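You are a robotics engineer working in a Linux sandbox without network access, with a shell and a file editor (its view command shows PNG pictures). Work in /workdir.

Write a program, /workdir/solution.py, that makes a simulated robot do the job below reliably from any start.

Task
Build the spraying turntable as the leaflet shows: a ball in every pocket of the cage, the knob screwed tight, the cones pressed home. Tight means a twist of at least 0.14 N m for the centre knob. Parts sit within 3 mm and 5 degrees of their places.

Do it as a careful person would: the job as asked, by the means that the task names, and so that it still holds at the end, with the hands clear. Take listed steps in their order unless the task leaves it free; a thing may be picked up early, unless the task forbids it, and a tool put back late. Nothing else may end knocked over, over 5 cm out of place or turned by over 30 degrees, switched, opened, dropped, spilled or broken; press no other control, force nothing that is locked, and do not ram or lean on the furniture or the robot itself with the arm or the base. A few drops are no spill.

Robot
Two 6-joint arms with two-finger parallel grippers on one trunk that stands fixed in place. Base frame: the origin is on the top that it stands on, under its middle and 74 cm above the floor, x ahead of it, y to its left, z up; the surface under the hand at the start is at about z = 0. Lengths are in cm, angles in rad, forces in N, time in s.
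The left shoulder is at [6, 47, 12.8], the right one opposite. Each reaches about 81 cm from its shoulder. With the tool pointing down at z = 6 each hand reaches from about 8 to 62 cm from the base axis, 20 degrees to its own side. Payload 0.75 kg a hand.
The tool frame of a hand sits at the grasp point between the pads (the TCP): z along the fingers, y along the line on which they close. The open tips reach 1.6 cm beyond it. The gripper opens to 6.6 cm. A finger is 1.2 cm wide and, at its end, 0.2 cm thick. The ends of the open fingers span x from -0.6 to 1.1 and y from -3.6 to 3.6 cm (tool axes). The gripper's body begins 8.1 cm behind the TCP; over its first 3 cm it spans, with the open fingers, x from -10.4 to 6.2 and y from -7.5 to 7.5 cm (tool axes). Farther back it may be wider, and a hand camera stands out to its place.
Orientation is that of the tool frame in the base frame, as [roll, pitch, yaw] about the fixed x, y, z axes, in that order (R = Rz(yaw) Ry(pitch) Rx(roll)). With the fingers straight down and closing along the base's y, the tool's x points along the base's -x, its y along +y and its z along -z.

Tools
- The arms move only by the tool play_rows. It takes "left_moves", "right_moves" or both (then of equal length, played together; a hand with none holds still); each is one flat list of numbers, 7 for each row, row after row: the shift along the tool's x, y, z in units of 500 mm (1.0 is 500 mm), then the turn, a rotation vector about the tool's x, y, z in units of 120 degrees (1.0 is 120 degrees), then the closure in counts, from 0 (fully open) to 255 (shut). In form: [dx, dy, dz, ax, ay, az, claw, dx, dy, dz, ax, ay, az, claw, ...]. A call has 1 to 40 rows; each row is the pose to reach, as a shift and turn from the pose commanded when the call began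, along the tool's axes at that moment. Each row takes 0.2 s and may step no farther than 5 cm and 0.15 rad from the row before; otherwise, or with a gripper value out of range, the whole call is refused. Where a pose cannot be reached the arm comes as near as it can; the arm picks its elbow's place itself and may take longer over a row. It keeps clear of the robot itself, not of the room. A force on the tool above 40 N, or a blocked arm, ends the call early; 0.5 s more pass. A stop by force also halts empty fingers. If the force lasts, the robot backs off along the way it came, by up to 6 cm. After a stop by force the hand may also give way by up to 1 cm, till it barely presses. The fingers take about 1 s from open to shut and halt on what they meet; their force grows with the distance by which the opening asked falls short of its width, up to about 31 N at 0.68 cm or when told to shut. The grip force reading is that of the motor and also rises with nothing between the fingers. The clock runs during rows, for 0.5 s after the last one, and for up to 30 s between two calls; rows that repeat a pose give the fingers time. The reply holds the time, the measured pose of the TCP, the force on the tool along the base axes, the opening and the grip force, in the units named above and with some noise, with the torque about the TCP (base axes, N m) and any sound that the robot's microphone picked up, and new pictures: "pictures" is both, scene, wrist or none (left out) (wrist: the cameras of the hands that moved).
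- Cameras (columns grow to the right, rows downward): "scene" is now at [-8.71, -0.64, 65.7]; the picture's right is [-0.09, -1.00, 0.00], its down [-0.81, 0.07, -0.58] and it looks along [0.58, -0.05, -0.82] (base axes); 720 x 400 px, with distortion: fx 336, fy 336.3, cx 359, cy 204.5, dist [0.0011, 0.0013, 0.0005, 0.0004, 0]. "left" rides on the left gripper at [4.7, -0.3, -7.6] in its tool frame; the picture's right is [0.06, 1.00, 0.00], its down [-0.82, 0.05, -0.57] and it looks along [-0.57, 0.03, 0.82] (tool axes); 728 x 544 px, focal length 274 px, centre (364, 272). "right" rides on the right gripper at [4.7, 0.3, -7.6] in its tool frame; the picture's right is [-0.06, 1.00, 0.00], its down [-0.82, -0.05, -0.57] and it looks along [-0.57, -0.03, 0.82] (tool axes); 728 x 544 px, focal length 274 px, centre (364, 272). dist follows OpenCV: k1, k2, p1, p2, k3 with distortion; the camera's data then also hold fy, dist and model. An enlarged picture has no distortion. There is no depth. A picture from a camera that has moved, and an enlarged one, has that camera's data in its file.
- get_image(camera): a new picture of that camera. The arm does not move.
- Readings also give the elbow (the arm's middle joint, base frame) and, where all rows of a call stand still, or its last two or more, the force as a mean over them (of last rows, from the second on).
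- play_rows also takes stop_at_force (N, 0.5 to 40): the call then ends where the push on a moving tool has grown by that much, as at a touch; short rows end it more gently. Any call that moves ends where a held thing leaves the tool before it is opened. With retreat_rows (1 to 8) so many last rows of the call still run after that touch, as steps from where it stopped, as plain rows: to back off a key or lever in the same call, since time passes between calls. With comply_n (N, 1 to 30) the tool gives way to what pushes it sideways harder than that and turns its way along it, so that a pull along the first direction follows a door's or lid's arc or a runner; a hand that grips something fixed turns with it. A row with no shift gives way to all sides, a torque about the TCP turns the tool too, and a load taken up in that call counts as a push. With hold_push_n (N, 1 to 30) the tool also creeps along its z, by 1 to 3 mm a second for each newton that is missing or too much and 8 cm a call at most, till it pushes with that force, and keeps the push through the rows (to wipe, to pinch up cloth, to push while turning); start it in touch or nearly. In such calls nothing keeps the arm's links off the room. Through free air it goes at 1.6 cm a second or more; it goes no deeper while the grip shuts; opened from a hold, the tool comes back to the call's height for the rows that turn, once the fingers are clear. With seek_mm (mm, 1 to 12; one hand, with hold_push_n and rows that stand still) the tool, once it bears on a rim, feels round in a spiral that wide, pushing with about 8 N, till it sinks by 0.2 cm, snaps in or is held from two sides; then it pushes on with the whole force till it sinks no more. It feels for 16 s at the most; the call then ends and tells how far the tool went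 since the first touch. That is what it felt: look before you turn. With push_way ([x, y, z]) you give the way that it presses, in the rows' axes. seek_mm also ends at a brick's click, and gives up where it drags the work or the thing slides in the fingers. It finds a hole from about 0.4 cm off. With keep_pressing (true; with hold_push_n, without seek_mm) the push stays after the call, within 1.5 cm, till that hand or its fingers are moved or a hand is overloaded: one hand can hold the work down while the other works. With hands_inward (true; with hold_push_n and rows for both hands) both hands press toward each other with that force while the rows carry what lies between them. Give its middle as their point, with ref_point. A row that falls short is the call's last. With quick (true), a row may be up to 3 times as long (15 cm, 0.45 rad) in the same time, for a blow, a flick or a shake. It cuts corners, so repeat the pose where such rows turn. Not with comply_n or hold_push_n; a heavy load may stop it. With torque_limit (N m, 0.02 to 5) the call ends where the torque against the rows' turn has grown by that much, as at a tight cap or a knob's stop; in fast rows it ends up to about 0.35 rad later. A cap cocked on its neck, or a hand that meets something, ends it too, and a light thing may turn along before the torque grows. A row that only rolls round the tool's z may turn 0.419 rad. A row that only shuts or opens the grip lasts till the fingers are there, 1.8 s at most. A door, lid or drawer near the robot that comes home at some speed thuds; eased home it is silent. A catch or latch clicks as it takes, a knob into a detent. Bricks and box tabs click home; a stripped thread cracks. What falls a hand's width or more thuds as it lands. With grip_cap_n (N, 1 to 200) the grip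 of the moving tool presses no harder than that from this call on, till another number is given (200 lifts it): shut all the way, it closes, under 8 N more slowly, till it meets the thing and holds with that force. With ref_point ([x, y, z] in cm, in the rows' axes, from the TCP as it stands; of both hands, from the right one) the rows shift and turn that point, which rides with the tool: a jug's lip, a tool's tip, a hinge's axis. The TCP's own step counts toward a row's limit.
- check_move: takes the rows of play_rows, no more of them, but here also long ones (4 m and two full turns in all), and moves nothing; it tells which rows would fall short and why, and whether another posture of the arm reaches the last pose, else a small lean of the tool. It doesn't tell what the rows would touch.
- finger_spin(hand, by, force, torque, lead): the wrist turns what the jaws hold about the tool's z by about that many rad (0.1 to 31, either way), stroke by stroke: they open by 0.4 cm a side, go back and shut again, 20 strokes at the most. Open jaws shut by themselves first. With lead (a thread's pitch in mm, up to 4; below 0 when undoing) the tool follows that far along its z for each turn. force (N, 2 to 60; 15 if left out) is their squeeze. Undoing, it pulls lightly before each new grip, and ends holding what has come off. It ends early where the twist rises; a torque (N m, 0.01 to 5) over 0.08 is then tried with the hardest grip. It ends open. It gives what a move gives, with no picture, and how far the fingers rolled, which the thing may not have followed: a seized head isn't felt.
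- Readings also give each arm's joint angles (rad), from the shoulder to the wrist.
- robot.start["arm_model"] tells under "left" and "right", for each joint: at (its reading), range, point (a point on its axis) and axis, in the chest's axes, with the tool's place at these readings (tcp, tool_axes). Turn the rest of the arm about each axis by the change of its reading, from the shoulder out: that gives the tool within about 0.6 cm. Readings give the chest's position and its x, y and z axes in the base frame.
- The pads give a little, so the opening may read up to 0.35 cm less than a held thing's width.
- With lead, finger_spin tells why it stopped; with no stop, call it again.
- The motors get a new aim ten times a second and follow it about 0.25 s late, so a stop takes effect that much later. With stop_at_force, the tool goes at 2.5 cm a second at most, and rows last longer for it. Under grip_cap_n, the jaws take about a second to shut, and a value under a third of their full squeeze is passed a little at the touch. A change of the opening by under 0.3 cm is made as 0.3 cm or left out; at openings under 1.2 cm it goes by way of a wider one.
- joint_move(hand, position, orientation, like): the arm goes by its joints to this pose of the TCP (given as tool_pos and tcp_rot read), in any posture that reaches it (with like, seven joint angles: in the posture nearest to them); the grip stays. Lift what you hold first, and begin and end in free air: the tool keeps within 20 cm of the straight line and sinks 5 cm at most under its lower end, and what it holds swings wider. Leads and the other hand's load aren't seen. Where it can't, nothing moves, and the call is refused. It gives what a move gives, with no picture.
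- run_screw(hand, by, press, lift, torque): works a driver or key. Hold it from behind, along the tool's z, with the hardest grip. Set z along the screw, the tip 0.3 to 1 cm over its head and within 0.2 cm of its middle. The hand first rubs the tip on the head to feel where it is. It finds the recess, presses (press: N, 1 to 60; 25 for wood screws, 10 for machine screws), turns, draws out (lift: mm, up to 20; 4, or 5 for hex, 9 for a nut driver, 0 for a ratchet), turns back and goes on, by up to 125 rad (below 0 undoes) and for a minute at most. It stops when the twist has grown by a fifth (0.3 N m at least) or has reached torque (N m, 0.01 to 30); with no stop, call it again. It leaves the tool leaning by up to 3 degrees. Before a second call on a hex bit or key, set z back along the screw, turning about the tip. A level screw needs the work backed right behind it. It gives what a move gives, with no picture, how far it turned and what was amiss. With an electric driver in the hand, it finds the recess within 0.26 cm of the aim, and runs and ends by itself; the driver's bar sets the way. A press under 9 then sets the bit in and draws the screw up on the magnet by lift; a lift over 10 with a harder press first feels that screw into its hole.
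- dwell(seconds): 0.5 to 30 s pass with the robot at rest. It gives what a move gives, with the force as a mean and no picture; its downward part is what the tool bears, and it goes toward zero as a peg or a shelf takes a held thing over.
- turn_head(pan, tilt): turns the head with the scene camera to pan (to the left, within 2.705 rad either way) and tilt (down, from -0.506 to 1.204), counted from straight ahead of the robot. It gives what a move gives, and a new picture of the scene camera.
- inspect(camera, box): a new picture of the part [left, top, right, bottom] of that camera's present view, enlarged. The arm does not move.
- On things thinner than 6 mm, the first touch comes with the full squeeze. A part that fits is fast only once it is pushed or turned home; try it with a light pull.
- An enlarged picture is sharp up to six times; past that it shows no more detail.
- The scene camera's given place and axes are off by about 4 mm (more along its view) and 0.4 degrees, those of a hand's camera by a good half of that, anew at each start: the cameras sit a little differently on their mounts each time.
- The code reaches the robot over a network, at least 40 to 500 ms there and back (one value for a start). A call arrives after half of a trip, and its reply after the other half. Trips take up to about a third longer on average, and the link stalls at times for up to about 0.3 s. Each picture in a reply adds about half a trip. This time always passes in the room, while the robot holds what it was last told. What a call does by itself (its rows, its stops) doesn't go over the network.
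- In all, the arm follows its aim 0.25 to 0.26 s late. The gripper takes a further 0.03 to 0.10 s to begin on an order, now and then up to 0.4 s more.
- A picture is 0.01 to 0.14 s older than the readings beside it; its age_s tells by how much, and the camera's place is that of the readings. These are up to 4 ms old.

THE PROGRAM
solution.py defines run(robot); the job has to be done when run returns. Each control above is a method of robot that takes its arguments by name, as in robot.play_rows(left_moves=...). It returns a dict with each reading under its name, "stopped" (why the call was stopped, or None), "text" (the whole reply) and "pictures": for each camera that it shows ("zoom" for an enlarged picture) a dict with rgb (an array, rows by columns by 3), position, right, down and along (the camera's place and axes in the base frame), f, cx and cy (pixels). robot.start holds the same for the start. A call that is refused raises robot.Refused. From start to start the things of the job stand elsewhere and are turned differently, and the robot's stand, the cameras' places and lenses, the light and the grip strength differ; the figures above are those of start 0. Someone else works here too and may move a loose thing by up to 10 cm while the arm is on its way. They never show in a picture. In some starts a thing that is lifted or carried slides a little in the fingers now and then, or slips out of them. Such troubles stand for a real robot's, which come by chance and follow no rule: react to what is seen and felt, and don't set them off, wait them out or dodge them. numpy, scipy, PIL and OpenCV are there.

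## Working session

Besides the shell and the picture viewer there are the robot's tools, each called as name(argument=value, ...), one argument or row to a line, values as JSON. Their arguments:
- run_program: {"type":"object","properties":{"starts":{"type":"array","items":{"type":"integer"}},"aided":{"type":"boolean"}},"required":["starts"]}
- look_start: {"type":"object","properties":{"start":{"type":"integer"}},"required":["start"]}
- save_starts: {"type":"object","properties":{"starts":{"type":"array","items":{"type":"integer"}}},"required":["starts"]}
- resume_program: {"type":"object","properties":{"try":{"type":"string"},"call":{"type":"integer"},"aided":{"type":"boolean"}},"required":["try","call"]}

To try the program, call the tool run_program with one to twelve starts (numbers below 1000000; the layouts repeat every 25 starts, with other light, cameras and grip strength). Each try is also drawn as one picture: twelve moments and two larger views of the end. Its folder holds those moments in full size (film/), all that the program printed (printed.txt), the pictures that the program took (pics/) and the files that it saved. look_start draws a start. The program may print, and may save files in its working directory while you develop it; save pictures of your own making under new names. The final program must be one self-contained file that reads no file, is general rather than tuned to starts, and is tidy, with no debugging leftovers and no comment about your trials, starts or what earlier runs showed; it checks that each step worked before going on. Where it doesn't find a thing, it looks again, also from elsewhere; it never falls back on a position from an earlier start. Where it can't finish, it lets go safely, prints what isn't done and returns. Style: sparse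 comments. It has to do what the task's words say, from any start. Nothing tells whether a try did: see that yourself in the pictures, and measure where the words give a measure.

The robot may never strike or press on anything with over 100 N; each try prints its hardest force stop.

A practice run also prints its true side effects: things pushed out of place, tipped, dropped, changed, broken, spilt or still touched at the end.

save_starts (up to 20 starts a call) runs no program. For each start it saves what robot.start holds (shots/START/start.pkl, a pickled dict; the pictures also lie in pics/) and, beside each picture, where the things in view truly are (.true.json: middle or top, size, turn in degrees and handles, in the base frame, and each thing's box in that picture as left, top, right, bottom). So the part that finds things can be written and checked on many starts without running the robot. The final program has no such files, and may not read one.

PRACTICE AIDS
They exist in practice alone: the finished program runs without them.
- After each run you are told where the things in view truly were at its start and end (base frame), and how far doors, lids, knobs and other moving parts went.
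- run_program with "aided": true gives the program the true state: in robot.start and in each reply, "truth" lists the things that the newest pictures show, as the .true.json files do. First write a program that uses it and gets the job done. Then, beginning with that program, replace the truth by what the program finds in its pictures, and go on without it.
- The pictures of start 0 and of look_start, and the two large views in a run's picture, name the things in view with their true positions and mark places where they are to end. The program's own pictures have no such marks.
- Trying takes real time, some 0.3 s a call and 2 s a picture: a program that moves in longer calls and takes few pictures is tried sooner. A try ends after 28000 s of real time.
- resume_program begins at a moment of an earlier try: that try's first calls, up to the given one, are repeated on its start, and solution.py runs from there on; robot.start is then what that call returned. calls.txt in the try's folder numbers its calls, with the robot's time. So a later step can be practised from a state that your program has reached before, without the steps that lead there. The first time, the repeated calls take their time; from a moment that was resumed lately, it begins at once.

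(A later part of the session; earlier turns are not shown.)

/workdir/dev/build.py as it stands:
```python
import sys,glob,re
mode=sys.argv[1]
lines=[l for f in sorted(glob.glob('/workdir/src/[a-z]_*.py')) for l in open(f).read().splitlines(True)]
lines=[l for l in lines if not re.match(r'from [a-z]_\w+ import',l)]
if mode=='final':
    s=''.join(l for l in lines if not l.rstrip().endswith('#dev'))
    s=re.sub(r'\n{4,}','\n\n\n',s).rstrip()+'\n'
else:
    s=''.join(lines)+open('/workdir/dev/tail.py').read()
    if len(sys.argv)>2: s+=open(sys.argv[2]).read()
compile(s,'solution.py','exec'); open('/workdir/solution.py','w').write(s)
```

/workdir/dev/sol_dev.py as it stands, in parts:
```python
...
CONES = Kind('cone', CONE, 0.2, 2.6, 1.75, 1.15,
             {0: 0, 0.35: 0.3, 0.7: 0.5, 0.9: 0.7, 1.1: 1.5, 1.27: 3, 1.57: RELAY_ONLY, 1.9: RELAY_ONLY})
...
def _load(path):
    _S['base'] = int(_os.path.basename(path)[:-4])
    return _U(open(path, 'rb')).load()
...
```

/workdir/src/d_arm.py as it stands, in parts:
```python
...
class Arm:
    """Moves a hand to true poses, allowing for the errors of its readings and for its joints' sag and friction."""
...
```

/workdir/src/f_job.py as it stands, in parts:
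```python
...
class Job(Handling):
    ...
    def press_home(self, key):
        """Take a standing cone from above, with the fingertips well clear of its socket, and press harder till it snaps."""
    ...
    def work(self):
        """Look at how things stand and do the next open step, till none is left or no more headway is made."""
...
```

```bash
cd /workdir && ls dev/x*.py && cat dev/x2.py | head -30; cat dev/guard.py | head -40; ls runs/043_start205/state
```

```text
dev/x1.py
dev/x2.py
dev/x3.py
dev/x_head.py
dev/x_peck.py
def _knob(job):
    T=job.robot.get_image(camera='scene').get('truth') or []; T=T['things'] if isinstance(T,dict) else T
    return [(t['centre'],t['tilt']) for t in T if t['name']=='centre knob']
def _trial(robot):
    global knob_way_up
    job=Job(robot); b=job.bench; real=knob_way_up
    def survey():
        job.park_both(); b.survey(); print('survey',[(apply(T,0.9*Z).round(1).tolist(),T[:3,2].round(1).tolist()) for T in b.loose[KNOBS]],'truth',_knob(job))
    survey()
    for arm in job.arms: job.calibrate(arm)
    goals=job.seats(STUD*Z); onward={a:job.onward(a,KNOBS,goals) for a in job.arms}
    for flips in (2,1,1):
        try:
            knob_way_up=lambda v,T:T
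            if not b.loose[KNOBS]: job.search(KNOBS)
            b.loose[KNOBS]=[b.loose[KNOBS][0]@KNOB_OVERTURNED]
            done=0
            for _ in range(6):
                arm,part,grip,relay=job.plan(KNOBS,goals)
                if job.take(arm,KNOBS,part,grip):
                    job.set_down(arm,relay[None]); done+=1
                if done==flips: break
            knob_way_up=real
            survey(); mark(job,'flipped')
            arm=job.fetch(KNOBS,goals); job.set_down(arm,job.aside(arm)); survey()
        except Exception as e:
            print('SETBACK',e); say('SETBACK',_tb.format_exc()); knob_way_up=real; survey()
import os, sys, threading, time, traceback, pickle
class Guard:
    """Development wrapper: logs the calls and kills the try if it hangs."""
    def __init__(s, robot, total=2400, idle=120):
        s.robot, s.start, s.Refused = robot, robot.start, robot.Refused
        s.t0 = s.last = time.time(); s.busy = False; s.log = [('start', {}, robot.start)]
        main = threading.current_thread().ident
        def watch():
            while True:
                time.sleep(2)
                now = time.time()
                if now - s.t0 > total or (not s.busy and now - s.last > idle):
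                    print('WATCHDOG', ''.join(traceback.format_stack(sys._current_frames()[main])[-6:]), flush=True)
                    s.save(); os._exit(3)
        threading.Thread(target=watch, daemon=True).start()
    def save(s):
        pickle.dump(s.log, open('log.pkl', 'wb'))
    def __getattr__(s, name):
        def call(**k):
            s.busy = True
            try: r = getattr(s.robot, name)(**k)
            finally: s.busy = False; s.last = time.time()
            s.log.append((name, k, r)); return r
        return call
0.pkl
104.pkl
117.pkl
131.pkl
144.pkl
158.pkl
175.pkl
193.pkl
203.pkl
222.pkl
231.pkl
353.pkl
363.pkl
382.pkl
400.pkl
41.pkl
419.pkl
432.pkl
452.pkl
467.pkl
488.pkl
503.pkl
68.pkl
77.pkl
91.pkl
```

```bash
cd /workdir && cat > dev/x4.py <<'EOF'
def _trial(robot):
    job=_load('/workdir/runs/043_start205/state/382.pkl'); job.pushed=[]
    job.press_home((CONES,1)) if (CONES,1) in job.bench.fitted else print(job.bench.fitted.keys())
    print('fast',[k[1] for k in job.fast])
    note=Arm.note
    def deaf(s,r):
        if len(job.fast)==4: r={k:v for k,v in r.items() if k!='heard'}
        note(s,r)
    Arm.note=deaf
    print(job.work(), [k[1] for k in job.pushed])
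EOF
python3 dev/build.py dev dev/x4.py
```

```text
(no output)
```

resume_program(
  try="043_start205",
  call=382,
)

```text
start 205: the program ran to its end; ended at 1071 s after 167 calls; force stops 0; side effects: none; picture: runs/044_start205/film.png
truly, at the start (base frame, cm): ball cage middle [25.0, 30.0, 1.2], turned -56.0 degrees; turntable platter middle [25.7, -25.8, 1.4], turned 78.0 degrees; steel ball middle [49.8, 16.1, 2.2], turned 158.0 degrees; steel ball middle [48.6, 24.5, 2.5], turned -87.0 degrees; steel ball middle [58.1, 30.6, 1.3], turned 138.0 degrees; steel ball middle [55.6, 25.8, 1.3], turned 79.0 degrees; steel ball middle [42.0, -14.4, 1.3], turned 161.0 degrees; steel ball middle [40.3, 40.7, 1.3], turned -76.0 degrees; steel ball middle [44.8, 6.0, 1.3], turned -161.0 degrees; steel ball middle [49.7, 8.4, 1.3], turned 41.0 degrees; centre knob middle [47.7, -10.0, 0.9], turned 76.0 degrees; paint cone middle [45.6, -2.8, 1.3], turned -51.0 degrees; paint cone middle [41.7, -30.5, 1.3], turned -16.0 degrees; paint cone middle [54.4, -31.2, 1.3], turned 107.0 degrees; paint cone middle [58.2, -40.7, 1.1], turned -130.0 degrees; turntable base middle [32.0, -1.0, 3.8], turned -90.0 degrees
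truly, at the end (base frame, cm): ball cage middle [32.0, -1.0, 2.6], turned -2.0 degrees; turntable platter middle [32.0, -1.0, 5.3], turned 28.0 degrees; steel ball middle [31.7, -7.4, 2.7], turned 98.0 degrees; steel ball middle [32.1, 5.3, 2.7], turned -68.0 degrees; steel ball middle [36.7, 3.3, 2.7], turned 137.0 degrees; steel ball middle [25.5, -0.8, 2.7], turned 37.0 degrees; steel ball middle [36.3, -5.7, 2.7], turned 177.0 degrees; steel ball middle [27.5, 3.7, 2.7], turned -75.0 degrees; steel ball middle [38.5, -1.2, 2.7], turned -164.0 degrees; steel ball middle [27.3, -5.5, 2.7], turned 27.0 degrees; centre knob middle [32.0, -1.0, 7.6], turned -123.0 degrees; paint cone middle [30.0, -7.5, 7.6], turned -152.0 degrees; paint cone middle [34.0, 5.5, 7.6], turned 165.0 degrees; paint cone middle [38.5, -3.0, 7.6], turned -45.0 degrees; paint cone middle [25.5, 1.0, 7.6], turned -153.0 degrees; copper knob middle [44.0, 53.3, 2.2], turned 90.0 degrees
fast [1, 0]
Setback: the cone has not snapped home
Setback: the cone has not snapped home
True [1, 3, 2, 0, 0]
```

```bash
cd /workdir && grep "press\|come over\|SETB\|seat cone\|carry" runs/044_start205/log.txt | cut -c1-120 | awk '{ if ($2=="press") {print $1,$2,$3,$6,$9,$(NF-1),$NF} else print}' | cut -c1-80
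```

```text
382 come over 0.63 left lean 0.00
389 press 6 -3.1 0.51 0.45] 2.48
390 press 9 -5.4 0.34 -0.71] 2.48
391 press 12 -0.4 0.17 -0.99] 2.48
392 press 15 -6.5 1.54 2.45 snap
393 press 0 -4. 0.15 2.45 snap
404 seat cone 0 0.17 [0.14 0.13 9.29] 1.0250232 245.92209
404 seat cone 1 1.00 [ 0.46 0.2 -0.41] 0.22866315 181.51242
404 seat cone 2 0.00 [0. 0. 0.] 1.0373484 245.8451
404 seat cone 3 0.04 [ 0.21 0.02 10.42] 1.0141606 240.46124
404 ===== the cones pressed home clock 770.50 real 52.82
410 carry 0.00 2 [ 0.67 0.4 -0.63]
419 press 4 8. -0.45 -0.55] 2.45
420 press 7 -2.5 0.2 ] 2.45
421 press 0 -1.3 0.54 12.56] 2.45
423 come over 0.32 right lean 0.00
432 press 6 0.3 0.11 1.16] 2.48
433 press 9 12.8] 0.67] 2.82] 2.48
434 press 12 17.3] 0.94] -5.59] 2.48
435 press 15 3.9 0.48 2.48 snap
436 press 0 -1.2] 4.41] 2.48 snap
444 carry 0.00 1 [ 0.77 0.45 -0.45]
453 press 4 5.6] 3.76] 3.29] 2.45
454 press 7 9.4] 5.48] -0.59] 2.45
455 press 0 -2.4 -0.32 2.33] 2.45
457 come over 0.37 right lean 0.00
463 press 6 7.1 -0.78 -0.12] 2.45
464 press 9 5.4 -0.41 -0.42] 2.45
465 press 12 18.6] 2.35] 2.07] 2.45
466 press 15 19.9] 2.53] -0.54] 2.45
467 press 18 20.4] 6.38] 2.45 snap
468 press 0 7.6] 6.07] 2.45 snap
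479 carry 0.00 0 [-0.68 0.67 -0.29]
491 press 4 8.2] 3.46] -1.42] 2.48
492 press 7 -0.1 -1.49 ] 2.48
493 press 10 14.8] 5.95] 4.08] 2.48
494 press 0 1.1] 5.51] -2.54] 2.48
496 come over 0.30 right lean 0.00
503 press 6 9.1] -0.44 0.05] 2.45
504 press 9 13.6] 0.63] -2.03] 2.45
505 press 12 6.4 0.07 3.21] 2.45
506 press 15 17. 1.42 -0.43] 2.45
507 press 18 21.6] 5.09] 1.76] 2.45
508 press 21 0.7 0.47 3.47] 2.45
509 press 24 26. 0.59 2.57] 2.45
510 press 27 28.1] 9.91] 2.43] 2.45
511 press 30 31.6] 2.21 2.56] 2.45
512 press 0 0.4] 14.11] ] 2.45
514 SETBACK the cone has not snapped home 
523 seat cone 0 1.00 [0.41 0.07 0.17] 0.20796424 181.64236
523 seat cone 1 1.00 [ 0.4 0.3 -0.3] 0.23089138 184.2409
523 seat cone 2 0.96 [ 0.53 0.11 -1.05] 0.17467065 185.6148
523 seat cone 3 1.00 [ 0.53 -0.11 -0.64] 0.23327376 201.45871
523 ===== the cones pressed home clock 1011.50 real 405.91
523 come over 0.61 right lean 0.00
529 press 6 4.6 0.17 ] 2.45
530 press 9 10.6] 0.5 -7.21] 2.45
531 press 12 14.4] 0.74] -2.68] 2.45
532 press 15 18.9] 0.89] ] 2.45
533 press 18 8. 1.4 -2.92] 2.45
534 press 21 1.3 1.84 -8.88] 2.45
535 press 24 4.9 2.17 -8.06] 2.45
536 press 27 3.2 2.58 -6.65] 2.45
537 press 30 31.9] 2.48 -6.18] 2.45
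538 press 0 1. 0.48 -0.61] 2.45
540 SETBACK the cone has not snapped home 
549 seat cone 0 1.00 [0.39 0.04 0.16] 0.2103142 183.7565
549 seat cone 1 1.00 [ 0.44 0.25 -0.33] 0.23086354 186.31288
549 seat cone 2 0.96 [ 0.51 0.14 -1.05] 0.18341884 181.77939
549 seat cone 3 1.00 [ 0.54 -0.14 -0.75] 0.22331467 200.42458
```

```bash
cd /workdir && python3 dev/build.py final && cp solution.py /tmp/final_c.py && awk 'length>130{print FNR": "length}' solution.py; grep -n "dev\|say(\|show(\|mark(\|open(\|SHARES\|^import\|^from" solution.py
```

```text
2:import cv2
3:import numpy as np
4:from scipy.spatial.transform import Rotation
```

run_program(
  starts=[212,213,214,215,216,217,218,219,220,221,222,223],
)

```text
start 212: the program ran to its end; ended at 948 s after 518 calls; force stops 0; side effects: none; picture: runs/045_start212/film.png
truly, at the start (base frame, cm): ball cage middle [18.4, 21.7, 1.2], turned -11.0 degrees; turntable platter middle [25.0, -37.5, 1.4], turned 103.0 degrees; steel ball middle [40.2, 25.3, 2.2], turned 116.0 degrees; steel ball middle [54.7, 39.1, 1.3], turned 115.0 degrees; steel ball middle [44.5, 8.5, 1.3], turned -115.0 degrees; steel ball middle [27.2, 37.1, 1.3], turned -139.0 degrees; steel ball middle [31.4, 22.5, 1.3], turned 170.0 degrees; steel ball middle [38.8, 16.5, 2.5], turned 112.0 degrees; steel ball middle [54.3, 33.4, 1.3], turned -76.0 degrees; steel ball middle [42.7, 36.3, 1.3], turned 128.0 degrees; centre knob middle [43.2, 1.6, 0.9], turned 39.0 degrees; paint cone middle [42.7, -12.5, 1.3], turned 56.0 degrees; paint cone middle [44.2, -6.1, 1.3], turned -110.0 degrees; paint cone middle [32.8, -16.0, 1.1], turned 152.0 degrees; turntable base middle [27.0, -1.0, 3.8], turned -90.0 degrees; turntable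 leaflet middle [58.9, -1.0, 13.3], turned -90.0 degrees
truly, at the end (base frame, cm): ball cage middle [27.0, -1.0, 2.6], turned -74.0 degrees; turntable platter middle [27.0, -1.0, 5.3], turned -148.0 degrees; centre knob middle [27.0, -1.0, 7.6], turned -172.0 degrees; paint cone middle [33.6, -2.5, 7.6], turned 28.0 degrees; paint cone middle [25.5, -7.6, 7.6], turned -72.0 degrees; paint cone middle [28.5, 5.6, 7.6], turned -40.0 degrees; paint cone middle [20.4, 0.5, 7.6], turned -30.0 degrees; copper knob middle [39.0, 53.3, 2.2], turned 90.0 degrees; copper knob middle [39.0, 57.8, 2.2], turned 90.0 degrees; copper knob middle [39.0, 62.3, 2.2], turned 90.0 degrees; knob block middle [39.0, 60.0, 0.8], turned -90.0 degrees; black mini drawer middle [25.1, 56.6, 2.2], turned -95.0 degrees; copper knob middle [39.0, 66.8, 2.2], turned 90.0 degrees; white mini drawer middle [25.2, 68.2, 2.2], turned -88.0 degrees; cone block middle [43.0, -26.0, 0.8], turned -90.0 degrees; ball board middle [42.5, 23.0, 0.6], turned -90.0 degrees
The turntable is built.

start 213: the program ran to its end; ended at 754 s after 510 calls; force stops 0; side effects: none; picture: runs/045_start213/film.png
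truly, at the start (base frame, cm): ball cage middle [22.1, 25.0, 1.2], turned 177.0 degrees; turntable platter middle [23.9, -30.7, 1.4], turned -170.0 degrees; steel ball middle [45.0, 15.3, 2.5], turned -166.0 degrees; steel ball middle [44.6, 42.0, 1.3], turned -43.0 degrees; steel ball middle [37.6, 27.8, 1.3], turned -102.0 degrees; steel ball middle [46.0, 36.8, 1.3], turned 138.0 degrees; steel ball middle [61.3, 25.9, 1.3], turned 32.0 degrees; steel ball middle [36.5, 35.4, 1.3], turned 47.0 degrees; steel ball middle [53.9, 38.2, 1.3], turned 116.0 degrees; steel ball middle [44.9, -10.8, 1.3], turned -173.0 degrees; centre knob middle [48.9, -1.8, 0.9], turned -71.0 degrees; paint cone middle [41.0, -21.4, 1.3], turned 107.0 degrees; paint cone middle [61.3, -29.6, 1.3], turned 80.0 degrees; paint cone middle [40.0, -34.0, 1.3], turned 160.0 degrees; paint cone middle [56.1, -37.1, 1.1], turned 151.0 degrees; turntable base middle [32.0, -1.0, 3.8], turned -90.0 degrees
truly, at the end (base frame, cm): ball cage middle [32.0, -1.0, 2.6], turned -120.0 degrees; turntable platter middle [32.0, -1.0, 5.3], turned 136.0 degrees; steel ball middle [35.1, 4.6, 2.7], turned -165.0 degrees; steel ball middle [30.2, 5.2, 2.7], turned 109.0 degrees; steel ball middle [33.8, -7.2, 2.7], turned 33.0 degrees; steel ball middle [28.9, -6.7, 2.7], turned 108.0 degrees; centre knob middle [32.0, -1.0, 7.6], turned 138.0 degrees; paint cone middle [25.2, -1.1, 7.6], turned -14.0 degrees; paint cone middle [31.9, 5.8, 7.6], turned 177.0 degrees; paint cone middle [32.1, -7.8, 7.6], turned -15.0 degrees; paint cone middle [38.8, -0.9, 7.6], turned -43.0 degrees; copper knob middle [44.0, 53.3, 2.2], turned 90.0 degrees; copper knob middle [44.0, 57.8, 2.2], turned 90.0 degrees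; black mini drawer middle [30.2, 56.6, 2.2], turned -95.0 degrees; copper knob middle [44.0, 62.3, 2.2], turned 90.0 degrees; knob block middle [44.0, 60.0, 0.8], turned -90.0 degrees
The turntable is built.

start 214: the program ran to its end; ended at 821 s after 552 calls; force stops 0; side effects: none; picture: runs/045_start214/film.png
truly, at the start (base frame, cm): ball cage middle [25.4, 18.3, 1.2], turned -83.0 degrees; turntable platter middle [27.5, -43.4, 1.4], turned -69.0 degrees; steel ball middle [35.2, 18.2, 1.3], turned 139.0 degrees; steel ball middle [56.6, 13.9, 1.3], turned -99.0 degrees; steel ball middle [47.6, 4.7, 2.5], turned 22.0 degrees; steel ball middle [41.6, 32.5, 1.3], turned -148.0 degrees; steel ball middle [59.1, 23.7, 1.3], turned -13.0 degrees; steel ball middle [51.9, 19.4, 2.5], turned 45.0 degrees; steel ball middle [41.4, 37.5, 1.3], turned 169.0 degrees; steel ball middle [37.0, 3.2, 1.3], turned -2.0 degrees; centre knob middle [49.9, -3.1, 0.9], turned -148.0 degrees; paint cone middle [55.0, -40.9, 1.3], turned -134.0 degrees; paint cone middle [21.5, -26.7, 1.3], turned -87.0 degrees; paint cone middle [48.5, -12.1, 1.1], turned -31.0 degrees; paint cone middle [43.9, -53.9, 1.1], turned -92.0 degrees; turntable base middle [32.0, -11.0, 3.8], turned -90.0 degrees
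truly, at the end (base frame, cm): ball cage middle [32.0, -10.9, 2.6], turned -151.0 degrees; turntable platter middle [32.0, -11.0, 5.3], turned -61.0 degrees; steel ball middle [35.2, -16.6, 2.7], turned -116.0 degrees; steel ball middle [33.8, -4.7, 2.7], turned 41.0 degrees; centre knob middle [32.0, -11.0, 7.6], turned 59.0 degrees; paint cone middle [30.2, -17.5, 7.6], turned 1.0 degrees; paint cone middle [25.5, -9.1, 7.6], turned -150.0 degrees; paint cone middle [38.6, -12.8, 7.6], turned -5.0 degrees; paint cone middle [33.9, -4.4, 7.6], turned 14.0 degrees; copper knob middle [44.0, 52.3, 2.2], turned 90.0 degrees; copper knob middle [44.0, 47.8, 2.2], turned 90.0 degrees; black mini drawer middle [30.1, 46.6, 2.2], turned -95.0 degrees; copper knob middle [44.0, 56.8, 2.2], turned 90.0 degrees; copper knob middle [44.0, 43.3, 2.2], turned 90.0 degrees; white mini drawer middle [30.2, 58.2, 2.2], turned -88.0 degrees; knob block middle [44.0, 50.0, 0.8], turned -90.0 degrees
The turntable is built.

start 215: the program ran to its end; ended at 880 s after 531 calls; force stops 0; side effects: none; picture: runs/045_start215/film.png
truly, at the start (base frame, cm): ball cage middle [26.0, 27.8, 1.2], turned 12.0 degrees; turntable platter middle [23.9, -29.2, 1.4], turned -161.0 degrees; steel ball middle [46.5, 35.3, 1.3], turned 141.0 degrees; steel ball middle [51.2, 11.0, 1.3], turned 17.0 degrees; steel ball middle [46.7, 19.3, 2.5], turned 83.0 degrees; steel ball middle [58.6, 39.1, 1.3], turned -130.0 degrees; steel ball middle [46.3, 10.8, 1.3], turned -174.0 degrees; steel ball middle [58.0, 31.7, 1.3], turned -129.0 degrees; steel ball middle [48.8, -13.4, 1.3], turned 153.0 degrees; steel ball middle [49.2, 3.4, 1.3], turned -159.0 degrees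; centre knob middle [63.6, -24.6, 0.9], turned 11.0 degrees; paint cone middle [43.6, -19.9, 3.3], turned -77.0 degrees; paint cone middle [48.5, -2.7, 1.3], turned 4.0 degrees; paint cone middle [54.9, -24.0, 1.3], turned 167.0 degrees; paint cone middle [65.9, -32.8, 1.3], turned -100.0 degrees; turntable base middle [32.0, -1.0, 3.8], turned -90.0 degrees
truly, at the end (base frame, cm): ball cage middle [32.0, -1.0, 2.6], turned -76.0 degrees; turntable platter middle [32.0, -1.0, 5.3], turned -74.0 degrees; centre knob middle [32.0, -1.0, 7.6], turned 109.0 degrees; paint cone middle [28.7, -6.9, 7.6], turned -60.0 degrees; paint cone middle [26.0, 2.4, 7.6], turned 161.0 degrees; paint cone middle [35.3, 4.9, 7.6], turned -85.0 degrees; paint cone middle [37.9, -4.3, 7.6], turned -27.0 degrees; copper knob middle [44.0, 53.3, 2.2], turned 90.0 degrees; black mini drawer middle [30.1, 56.6, 2.2], turned -95.0 degrees; copper knob middle [44.0, 57.8, 2.2], turned 90.0 degrees; copper knob middle [44.0, 62.3, 2.2], turned 90.0 degrees; knob block middle [44.0, 60.0, 0.8], turned -90.0 degrees; copper knob middle [44.0, 66.8, 2.2], turned 90.0 degrees; white mini drawer middle [30.2, 68.2, 2.2], turned -88.0 degrees; cone block middle [45.3, -27.2, 0.8], turned -77.0 degrees; chest frame middle [33.6, 84.0, 5.8], turned -90.0 degrees
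Setback: the knob is not where it was
The turntable is built.

start 216: the program ran to its end; ended at 784 s after 530 calls; force stops 0; side effects: none; picture: runs/045_start216/film.png
truly, at the start (base frame, cm): ball cage middle [13.4, 18.1, 1.2], turned 48.0 degrees; turntable platter middle [31.7, -36.6, 1.4], turned -180.0 degrees; steel ball middle [18.7, -0.5, 1.3], turned -11.0 degrees; steel ball middle [32.0, 19.8, 1.3], turned 6.0 degrees; steel ball middle [55.2, 17.4, 1.3], turned -2.0 degrees; steel ball middle [49.2, -9.5, 1.3], turned -84.0 degrees; steel ball middle [47.0, 32.6, 1.3], turned -37.0 degrees; steel ball middle [46.4, -1.6, 1.3], turned -82.0 degrees; steel ball middle [45.6, -14.4, 1.3], turned 71.0 degrees; steel ball middle [32.5, 13.5, 1.3], turned 31.0 degrees; centre knob middle [46.0, -19.5, 0.9], turned 90.0 degrees; paint cone middle [55.6, -36.5, 1.3], turned -176.0 degrees; paint cone middle [50.9, -20.6, 1.3], turned -14.0 degrees; paint cone middle [55.6, -44.4, 1.3], turned 90.0 degrees; turntable base middle [32.0, -11.0, 3.8], turned -90.0 degrees; ball board middle [47.5, 13.0, 0.6], turned -90.0 degrees
truly, at the end (base frame, cm): ball cage middle [32.0, -11.0, 2.6], turned 44.0 degrees; turntable platter middle [32.0, -11.0, 5.3], turned 180.0 degrees; steel ball middle [31.9, -17.3, 2.7], turned -13.0 degrees; steel ball middle [32.1, -4.5, 2.7], turned -28.0 degrees; steel ball middle [36.7, -6.5, 2.7], turned -103.0 degrees; steel ball middle [27.3, -15.4, 2.7], turned 120.0 degrees; steel ball middle [36.5, -15.5, 2.7], turned -126.0 degrees; steel ball middle [38.3, -11.0, 2.7], turned 71.0 degrees; steel ball middle [25.6, -10.8, 2.7], turned 2.0 degrees; centre knob middle [32.0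, -11.0, 7.6], turned -68.0 degrees; paint cone middle [27.2, -15.8, 7.6], turned -150.0 degrees; paint cone middle [27.2, -6.2, 7.6], turned -106.0 degrees; paint cone middle [36.8, -15.8, 7.6], turned -4.0 degrees; paint cone middle [36.9, -6.2, 7.6], turned 136.0 degrees; copper knob middle [44.0, 47.8, 2.2], turned 90.0 degrees; copper knob middle [44.0, 52.3, 2.2], turned 90.0 degrees
Setback: the cone is not where it was
The turntable is built.

start 217: the program ran to its end; ended at 879 s after 523 calls; force stops 0; side effects: none; picture: runs/045_start217/film.png
truly, at the start (base frame, cm): ball cage middle [18.4, 25.0, 1.2], turned 139.0 degrees; turntable platter middle [22.3, -25.9, 1.4], turned 79.0 degrees; steel ball middle [48.1, 36.8, 1.3], turned 44.0 degrees; steel ball middle [49.8, 20.7, 2.2], turned 104.0 degrees; steel ball middle [58.7, 26.8, 1.3], turned 40.0 degrees; steel ball middle [36.0, 15.7, 1.3], turned -87.0 degrees; steel ball middle [26.9, 20.6, 1.3], turned 176.0 degrees; steel ball middle [34.2, 28.4, 1.3], turned 1.0 degrees; steel ball middle [47.0, 27.2, 2.5], turned -66.0 degrees; steel ball middle [56.7, 36.6, 1.3], turned -4.0 degrees; centre knob middle [60.4, -27.9, 0.9], turned 109.0 degrees; paint cone middle [46.1, -3.9, 1.3], turned -34.0 degrees; paint cone middle [48.3, 2.2, 1.3], turned -7.0 degrees; paint cone middle [40.0, -31.8, 1.1], turned -6.0 degrees; turntable base middle [32.0, -1.0, 3.8], turned -90.0 degrees; black mini drawer middle [30.1, 56.6, 2.2], turned -95.0 degrees
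truly, at the end (base frame, cm): ball cage middle [32.0, -1.0, 2.6], turned -153.0 degrees; turntable platter middle [32.0, -0.9, 5.3], turned 30.0 degrees; centre knob middle [32.0, -1.0, 7.6], turned 30.0 degrees; paint cone middle [33.7, 5.7, 7.6], turned -57.0 degrees; paint cone middle [38.6, -2.7, 7.6], turned -105.0 degrees; paint cone middle [30.2, -7.5, 7.6], turned -3.0 degrees; paint cone middle [25.4, 0.8, 7.6], turned -157.0 degrees; copper knob middle [44.0, 53.3, 2.2], turned 90.0 degrees; black mini drawer middle [30.1, 56.6, 2.2], turned -95.0 degrees; copper knob middle [44.0, 57.8, 2.2], turned 90.0 degrees; copper knob middle [44.0, 62.3, 2.2], turned 90.0 degrees; knob block middle [44.0, 60.0, 0.8], turned -90.0 degrees; copper knob middle [44.0, 66.8, 2.2], turned 90.0 degrees; white mini drawer middle [30.2, 68.2, 2.2], turned -88.0 degrees; cone block middle [48.0, -26.0, 0.8], turned -90.0 degrees; chest frame middle [33.6, 84.0, 5.8], turned -90.0 degrees
The turntable is built.

start 218: the program ran to its end; ended at 728 s after 491 calls; force stops 0; side effects: none; picture: runs/045_start218/film.png
truly, at the start (base frame, cm): ball cage middle [24.0, 9.5, 1.2], turned -92.0 degrees; turntable platter middle [28.3, -48.9, 1.4], turned -35.0 degrees; steel ball middle [32.8, 23.8, 1.3], turned -166.0 degrees; steel ball middle [55.7, 26.8, 1.3], turned 129.0 degrees; steel ball middle [63.1, 21.8, 1.3], turned 98.0 degrees; steel ball middle [48.0, 5.4, 2.5], turned 7.0 degrees; steel ball middle [59.9, 15.1, 1.3], turned -53.0 degrees; steel ball middle [37.7, 21.5, 1.3], turned 85.0 degrees; steel ball middle [51.8, 20.8, 2.5], turned 138.0 degrees; steel ball middle [37.3, 3.3, 1.3], turned 121.0 degrees; centre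 knob middle [51.2, -50.4, 0.9], turned 117.0 degrees; paint cone middle [48.9, -2.1, 1.3], turned -148.0 degrees; paint cone middle [62.2, -47.7, 1.3], turned 125.0 degrees; paint cone middle [42.0, -30.2, 1.3], turned -172.0 degrees; paint cone middle [45.9, -55.5, 1.1], turned 0.0 degrees; turntable base middle [32.0, -11.0, 3.8], turned -90.0 degrees
truly, at the end (base frame, cm): turntable platter middle [32.0, -11.0, 5.3], turned -26.0 degrees; steel ball middle [34.3, -16.9, 2.7], turned 179.0 degrees; centre knob middle [32.0, -11.0, 7.6], turned -45.0 degrees; paint cone middle [38.4, -8.7, 7.6], turned -21.0 degrees; paint cone middle [25.6, -13.2, 7.6], turned 25.0 degrees; paint cone middle [34.3, -17.4, 7.6], turned 9.0 degrees; paint cone middle [29.7, -4.6, 7.6], turned 143.0 degrees; copper knob middle [44.0, 47.8, 2.2], turned 90.0 degrees; copper knob middle [44.0, 52.3, 2.2], turned 90.0 degrees; black mini drawer middle [30.2, 46.6, 2.2], turned -95.0 degrees; copper knob middle [44.0, 43.3, 2.2], turned 90.0 degrees; copper knob middle [44.0, 56.8, 2.2], turned 90.0 degrees; white mini drawer middle [30.2, 58.2, 2.2], turned -88.0 degrees; knob block middle [44.0, 50.0, 0.8], turned -90.0 degrees; chest frame middle [33.7, 74.0, 5.8], turned -90.0 degrees; cone block middle [48.0, -36.0, 0.8], turned -90.0 degrees
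The turntable is built.

start 219: the program ran to its end; ended at 794 s after 549 calls; force stops 0; side effects: none; picture: runs/045_start219/film.png
truly, at the start (base frame, cm): ball cage middle [22.7, 22.2, 1.2], turned -167.0 degrees; turntable platter middle [20.1, -28.1, 1.4], turned 169.0 degrees; steel ball middle [62.1, 28.3, 1.3], turned 36.0 degrees; steel ball middle [41.4, 23.6, 2.5], turned -39.0 degrees; steel ball middle [52.9, 37.5, 1.3], turned -30.0 degrees; steel ball middle [38.2, 43.6, 1.3], turned -126.0 degrees; steel ball middle [47.4, 37.3, 1.3], turned -67.0 degrees; steel ball middle [46.2, 20.9, 2.2], turned 99.0 degrees; steel ball middle [40.3, -17.1, 1.3], turned 45.0 degrees; steel ball middle [48.1, -7.8, 1.3], turned 33.0 degrees; centre knob middle [47.3, 5.8, 0.9], turned 144.0 degrees; paint cone middle [64.6, -35.2, 1.3], turned -133.0 degrees; paint cone middle [39.7, -29.9, 1.3], turned -91.0 degrees; paint cone middle [43.5, -41.2, 1.3], turned 137.0 degrees; paint cone middle [54.6, -31.1, 1.1], turned -179.0 degrees; turntable base middle [32.0, -1.0, 3.8], turned -90.0 degrees
truly, at the end (base frame, cm): ball cage middle [32.0, -0.9, 2.6], turned 119.0 degrees; turntable platter middle [32.0, -1.0, 5.3], turned 105.0 degrees; centre knob middle [32.0, -1.0, 7.6], turned 102.0 degrees; paint cone middle [28.6, -6.8, 7.6], turned -5.0 degrees; paint cone middle [35.5, 4.9, 7.6], turned -46.0 degrees; paint cone middle [37.9, -4.5, 7.6], turned -31.0 degrees; paint cone middle [26.2, 2.4, 7.6], turned -146.0 degrees; copper knob middle [44.0, 53.3, 2.2], turned 90.0 degrees; copper knob middle [44.0, 57.8, 2.2], turned 90.0 degrees; black mini drawer middle [30.1, 56.6, 2.2], turned -95.0 degrees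; copper knob middle [44.0, 62.3, 2.2], turned 90.0 degrees; knob block middle [44.0, 60.0, 0.8], turned -90.0 degrees; copper knob middle [44.0, 66.8, 2.2], turned 90.0 degrees; white mini drawer middle [30.2, 68.2, 2.2], turned -88.0 degrees; cone block middle [48.0, -26.0, 0.8], turned -90.0 degrees; ball board middle [43.6, 22.8, 0.6], turned -81.0 degrees
Setback: the right arm stopped in row 5 (right hand): the held thing left the tool; the commanded pose is now the measured one
The turntable is built.

start 220: the program ran to its end; ended at 946 s after 528 calls; force stops 0; side effects: none; picture: runs/045_start220/film.png
truly, at the start (base frame, cm): ball cage middle [20.3, 29.0, 1.2], turned -135.0 degrees; turntable platter middle [18.6, -26.3, 1.4], turned -66.0 degrees; steel ball middle [52.6, 40.1, 1.3], turned 133.0 degrees; steel ball middle [35.3, 19.7, 1.3], turned -61.0 degrees; steel ball middle [55.2, 24.1, 1.3], turned -18.0 degrees; steel ball middle [46.7, 20.2, 2.5], turned -178.0 degrees; steel ball middle [48.8, 15.2, 2.5], turned -146.0 degrees; steel ball middle [60.4, 35.3, 1.3], turned 77.0 degrees; steel ball middle [49.8, -5.1, 1.3], turned 0.0 degrees; steel ball middle [41.0, 37.5, 1.3], turned -33.0 degrees; centre knob middle [45.7, -12.2, 0.9], turned 132.0 degrees; paint cone middle [38.8, -27.4, 1.3], turned 173.0 degrees; paint cone middle [40.8, -20.1, 1.3], turned -102.0 degrees; turntable base middle [32.0, -1.0, 3.8], turned -90.0 degrees; ball board middle [46.9, 20.1, 0.6], turned -92.0 degrees; turntable leaflet middle [63.9, -1.0, 13.3], turned -90.0 degrees
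truly, at the end (base frame, cm): ball cage middle [32.0, -1.0, 2.6], turned -179.0 degrees; turntable platter middle [32.0, -1.0, 5.3], turned -133.0 degrees; steel ball middle [27.5, 3.5, 2.7], turned 101.0 degrees; steel ball middle [36.7, -5.4, 2.7], turned -140.0 degrees; steel ball middle [27.6, -5.7, 2.7], turned -76.0 degrees; steel ball middle [25.5, -1.0, 2.7], turned 159.0 degrees; steel ball middle [38.4, -0.9, 2.7], turned -3.0 degrees; centre knob middle [32.0, -1.0, 7.6], turned -67.0 degrees; paint cone middle [32.2, -7.8, 7.6], turned -3.0 degrees; paint cone middle [25.2, -1.2, 7.6], turned 138.0 degrees; paint cone middle [38.8, -0.8, 7.6], turned -43.0 degrees; paint cone middle [31.8, 5.8, 7.6], turned 152.0 degrees; copper knob middle [44.0, 53.3, 2.2], turned 90.0 degrees; copper knob middle [44.0, 57.8, 2.2], turned 90.0 degrees; black mini drawer middle [30.2, 56.6, 2.2], turned -95.0 degrees; copper knob middle [44.0, 62.3, 2.2], turned 90.0 degrees
Setback: the left arm stopped in row 7 (left hand): the held thing left the tool; the commanded pose is now the measured one
The turntable is built.

start 221: the program ran to its end; ended at 849 s after 568 calls; force stops 0; side effects: none; picture: runs/045_start221/film.png
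truly, at the start (base frame, cm): ball cage middle [18.7, 7.7, 1.2], turned -154.0 degrees; turntable platter middle [33.5, -52.7, 1.4], turned 177.0 degrees; steel ball middle [49.1, -12.2, 1.3], turned 96.0 degrees; steel ball middle [31.4, -8.0, 1.3], turned -101.0 degrees; steel ball middle [40.7, -4.7, 1.3], turned 101.0 degrees; steel ball middle [57.0, 7.2, 1.3], turned 45.0 degrees; steel ball middle [40.0, 20.0, 1.3], turned 99.0 degrees; steel ball middle [37.7, 14.4, 1.3], turned -173.0 degrees; steel ball middle [44.7, -16.3, 1.3], turned -179.0 degrees; steel ball middle [46.2, 8.3, 2.5], turned -25.0 degrees; centre knob middle [15.3, -33.9, 0.9], turned 172.0 degrees; paint cone middle [47.8, -21.5, 1.3], turned -30.0 degrees; paint cone middle [47.7, -28.5, 1.3], turned -164.0 degrees; paint cone middle [38.5, -68.4, 1.3], turned 52.0 degrees; paint cone middle [58.1, -57.1, 1.1], turned 102.0 degrees; turntable base middle [32.0, -21.0, 3.8], turned -90.0 degrees
truly, at the end (base frame, cm): turntable platter middle [32.0, -21.1, 5.3], turned 178.0 degrees; steel ball middle [26.3, -24.0, 2.7], turned -63.0 degrees; centre knob middle [32.0, -21.0, 7.6], turned -60.0 degrees; paint cone middle [27.0, -25.7, 7.6], turned 163.0 degrees; paint cone middle [27.3, -16.1, 7.6], turned 136.0 degrees; paint cone middle [37.0, -16.4, 7.6], turned -33.0 degrees; paint cone middle [36.6, -26.1, 7.6], turned -33.0 degrees; chest frame middle [33.7, 64.0, 5.8], turned -90.0 degrees; copper knob middle [44.0, 46.8, 2.2], turned 90.0 degrees; white mini drawer middle [30.2, 48.2, 2.2], turned -88.0 degrees; copper knob middle [44.0, 42.3, 2.2], turned 90.0 degrees; copper knob middle [44.0, 37.8, 2.2], turned 90.0 degrees; black mini drawer middle [30.2, 36.6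, 2.2], turned -95.0 degrees; knob block middle [44.0, 40.0, 0.8], turned -90.0 degrees; copper knob middle [44.0, 33.3, 2.2], turned 90.0 degrees; cone block middle [48.0, -46.0, 0.8], turned -90.0 degrees
Setback: the right arm out of reach
Setback: the cone is not between the fingers
The turntable is built.

start 222: the program ran to its end; ended at 785 s after 516 calls; force stops 0; side effects: none; picture: runs/045_start222/film.png
truly, at the start (base frame, cm): ball cage middle [20.1, 24.6, 1.2], turned -2.0 degrees; turntable platter middle [20.5, -24.9, 1.4], turned 95.0 degrees; steel ball middle [47.7, 40.4, 1.3], turned -144.0 degrees; steel ball middle [22.3, 39.8, 1.3], turned 162.0 degrees; steel ball middle [44.4, -4.0, 1.3], turned 178.0 degrees; steel ball middle [49.8, 20.7, 2.2], turned -165.0 degrees; steel ball middle [57.8, 24.6, 1.3], turned 136.0 degrees; steel ball middle [66.8, 25.3, 1.3], turned 167.0 degrees; steel ball middle [32.7, 30.9, 1.3], turned -94.0 degrees; steel ball middle [59.1, 35.7, 1.3], turned 69.0 degrees; centre knob middle [47.6, 9.1, 0.9], turned -115.0 degrees; paint cone middle [49.6, -45.0, 1.3], turned -103.0 degrees; paint cone middle [36.7, -23.6, 1.3], turned -166.0 degrees; paint cone middle [47.1, 2.4, 1.3], turned -39.0 degrees; paint cone middle [56.0, -28.1, 1.1], turned 127.0 degrees; cone block middle [48.0, -26.0, 0.8], turned -90.0 degrees
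truly, at the end (base frame, cm): ball cage middle [32.0, -1.0, 2.6], turned -75.0 degrees; turntable platter middle [32.0, -1.0, 5.3], turned 166.0 degrees; centre knob middle [32.0, -1.0, 7.6], turned 46.0 degrees; paint cone middle [35.6, -6.8, 7.6], turned -104.0 degrees; paint cone middle [26.2, -4.5, 7.6], turned 3.0 degrees; paint cone middle [28.5, 4.8, 7.6], turned 90.0 degrees; paint cone middle [37.8, 2.5, 7.6], turned -66.0 degrees; copper knob middle [44.0, 53.3, 2.2], turned 90.0 degrees; copper knob middle [44.0, 57.8, 2.2], turned 90.0 degrees; black mini drawer middle [30.2, 56.6, 2.2], turned -95.0 degrees; copper knob middle [44.0, 62.3, 2.2], turned 90.0 degrees; knob block middle [44.0, 60.0, 0.8], turned -90.0 degrees; copper knob middle [44.0, 66.8, 2.2], turned 90.0 degrees; white mini drawer middle [30.2, 68.2, 2.2], turned -88.0 degrees; cone block middle [48.0, -26.0, 0.8], turned -90.0 degrees; chest frame middle [33.7, 84.0, 5.8], turned -90.0 degrees
The turntable is built.

start 223: the program ran to its end; ended at 928 s after 553 calls; force stops 0; side effects: none; picture: runs/045_start223/film.png
truly, at the start (base frame, cm): ball cage middle [14.4, 25.1, 1.2], turned 23.0 degrees; turntable platter middle [24.3, -34.1, 1.4], turned 75.0 degrees; steel ball middle [35.9, 13.6, 1.3], turned -109.0 degrees; steel ball middle [55.5, 35.7, 1.3], turned -86.0 degrees; steel ball middle [46.9, 8.5, 1.3], turned -119.0 degrees; steel ball middle [31.4, 30.9, 1.3], turned 7.0 degrees; steel ball middle [38.8, 42.9, 1.3], turned 81.0 degrees; steel ball middle [45.1, 31.2, 2.5], turned 132.0 degrees; steel ball middle [61.8, 24.2, 1.3], turned 13.0 degrees; steel ball middle [44.7, -6.7, 1.3], turned 108.0 degrees; centre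 knob middle [42.2, -46.7, 0.9], turned 172.0 degrees; paint cone middle [63.6, -35.9, 1.3], turned 93.0 degrees; paint cone middle [49.1, 1.0, 1.3], turned -33.0 degrees; paint cone middle [57.5, -27.6, 1.3], turned 85.0 degrees; paint cone middle [46.4, -40.7, 1.1], turned 148.0 degrees; cone block middle [48.0, -26.0, 0.8], turned -90.0 degrees
truly, at the end (base frame, cm): ball cage middle [32.0, -1.0, 2.6], turned 105.0 degrees; turntable platter middle [32.0, -1.0, 5.3], turned 33.0 degrees; centre knob middle [32.0, -1.0, 7.6], turned 15.0 degrees; paint cone middle [25.4, 0.5, 7.6], turned 123.0 degrees; paint cone middle [33.5, 5.7, 7.6], turned 126.0 degrees; paint cone middle [38.6, -2.4, 7.6], turned -78.0 degrees; paint cone middle [30.5, -7.6, 7.6], turned -11.0 degrees; copper knob middle [44.0, 53.3, 2.2], turned 90.0 degrees; copper knob middle [44.0, 57.8, 2.2], turned 90.0 degrees; black mini drawer middle [30.2, 56.6, 2.2], turned -95.0 degrees; copper knob middle [44.0, 62.3, 2.2], turned 90.0 degrees; knob block middle [44.0, 60.0, 0.8], turned -90.0 degrees; copper knob middle [44.0, 66.8, 2.2], turned 90.0 degrees; white mini drawer middle [30.2, 68.2, 2.2], turned -88.0 degrees; cone block middle [48.0, -26.0, 0.8], turned -90.0 degrees; chest frame middle [33.7, 84.0, 5.8], turned -90.0 degrees
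Setback: the cone is not where it was
The turntable is built.
```

```bash
cd /workdir; ls runs/045_start221 runs/045_start221/film; ls runs/045_start221/pics | wc -l; ls runs/045_start221/pics | sed -n '1,12p' | tr '\n' ' '; head -5 runs/045_start221/calls.txt; cat runs/045_start221/printed.txt; ls dev/*.py | tr '\n' ' '
```

```text
runs/045_start221:
calls.txt
film
film.png
pics
printed.txt
solution.py

runs/045_start221/film:
00_0s.png
01_44s.png
02_82s.png
03_130s.png
04_185s.png
05_257s.png
06_350s.png
07_475s.png
08_586s.png
09_726s.png
10_777s.png
11_849s.png
312
000_left.json 000_left.png 000_right.json 000_right.png 000_scene.json 000_scene.png 003_scene.json 003_scene.png 004_zoom.json 004_zoom.png 005_zoom.json 005_zoom.png 1 1.9 s joint_move
2 3.5 s joint_move
3 5.1 s turn_head
4 5.4 s inspect
5 5.7 s inspect
Setback: the right arm out of reach
Setback: the cone is not between the fingers
The turntable is built.
dev/an1.py dev/an10.py dev/an2.py dev/an3.py dev/an4.py dev/an5.py dev/an6.py dev/an7.py dev/an8.py dev/an9.py dev/build.py dev/cmds.py dev/ed.py dev/guard.py dev/join.py dev/kin.py dev/lib0.py dev/mont.py dev/pano.py dev/replay.py dev/shapes.py dev/sol_dev.py dev/sumr.py dev/t_119.py dev/t_aim.py dev/t_ball.py dev/t_ballh.py dev/t_balls.py dev/t_ballset.py dev/t_cam.py dev/t_close.py dev/t_cones.py dev/t_depth.py dev/t_find.py dev/t_hand.py dev/t_knob.py dev/t_knob2.py dev/t_ortho.py dev/t_route.py dev/t_slide.py dev/t_spots.py dev/t_spots2.py dev/t_survey.py dev/t_tries.py dev/tail.py dev/tr.py dev/vis.py dev/x1.py dev/x2.py dev/x3.py dev/x4.py dev/x_head.py dev/x_peck.py 
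```

```bash
cd /workdir && cat > dev/cages.py <<'EOF'
import sys,glob,cv2,numpy as np,os
tiles=[];ends=[]
for d in sorted(glob.glob('/workdir/runs/%s_start*'%sys.argv[1])):
    calls=[l.split() for l in open(d+'/calls.txt')]
    heads=[int(c[0]) for c in calls if c[-1]=='turn_head']; best=None
    for h in heads:
        f='%s/pics/%03d_zoom.png'%(d,h+7)
        if not os.path.exists(f): continue
        im=cv2.imread(f); b,g,r=np.moveaxis(im.astype(float)+1,-1,0)
        if (b>1.5*r).mean()>0.08: best=im
        last=im
    for im,out in ((best,tiles),(last,ends)):
        t=cv2.resize(im[:,130:590],(345,300)); cv2.putText(t,d.split('start')[1],(5,22),0,0.8,(255,255,255),2); out.append(t)
for out,name in ((tiles,'cages'),(ends,'ends')):
    while len(out)%4: out.append(out[0]*0)
    cv2.imwrite('/tmp/%s.png'%name,np.vstack([np.hstack(out[i:i+4]) for i in range(0,len(out),4)]))
EOF
python3 dev/cages.py 045; grep -n "turn_head" runs/045_start221/calls.txt
```

```text
3:3 5.1 s turn_head
63:63 105.6 s turn_head
217:217 331.4 s turn_head
243:243 366.0 s turn_head
257:257 382.3 s turn_head
372:372 557.1 s turn_head
507:507 771.0 s turn_head
515:515 776.8 s turn_head
561:561 845.5 s turn_headTraceback (most recent call last):
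  File "/workdir/dev/cages.py", line 13, in <module>
    t=cv2.resize(im[:,130:590],(345,300)); cv2.putText(t,d.split('start')[1],(5,22),0,0.8,(255,255,255),2); out.append(t)
                 ~~^^^^^^^^^^^
TypeError: 'NoneType' object is not subscriptable
```

```bash
cd /workdir && sed -n '215,228p' runs/045_start221/calls.txt | tr '\n' ';'; ls runs/045_start221/pics | grep png | awk -F_ '$1>=215 && $1<=230' | tr '\n' ' '; ls runs/045_start221/pics | grep png | tail -12 | tr '\n' ' '; for d in runs/045*; do echo -n "$(ls $d/pics | grep -c png) "; done
```

```text
215 327.4 s play_rows;216 330.3 s play_rows;217 331.4 s turn_head;218 331.7 s inspect;219 331.9 s inspect;220 332.1 s inspect;221 332.4 s inspect;222 332.6 s inspect;223 332.8 s inspect;224 336.6 s inspect;225 340.5 s play_rows;226 340.6 s get_image;227 342.2 s play_rows;228 343.6 s play_rows;221_left.png 582_right.png 588_zoom.png 589_right.png 599_zoom.png 610_scene.png 611_zoom.png 612_zoom.png 613_zoom.png 614_zoom.png 615_zoom.png 616_zoom.png 617_zoom.png 128 128 133 137 139 128 126 138 136 156 127 138 
```

```bash
cd /workdir && python3 - <<'EOF'
s=open('dev/cages.py').read()
s=s.replace("""    calls=[l.split() for l in open(d+'/calls.txt')]
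    heads=[int(c[0]) for c in calls if c[-1]=='turn_head']; best=None""","""    heads=sorted(int(os.path.basename(f).split('_')[0]) for f in glob.glob(d+'/pics/*_scene.png'))[1:]; best=None""")
open('dev/cages.py','w').write(s)
EOF
python3 dev/cages.py 045 && echo ok
```

```text
ok
```

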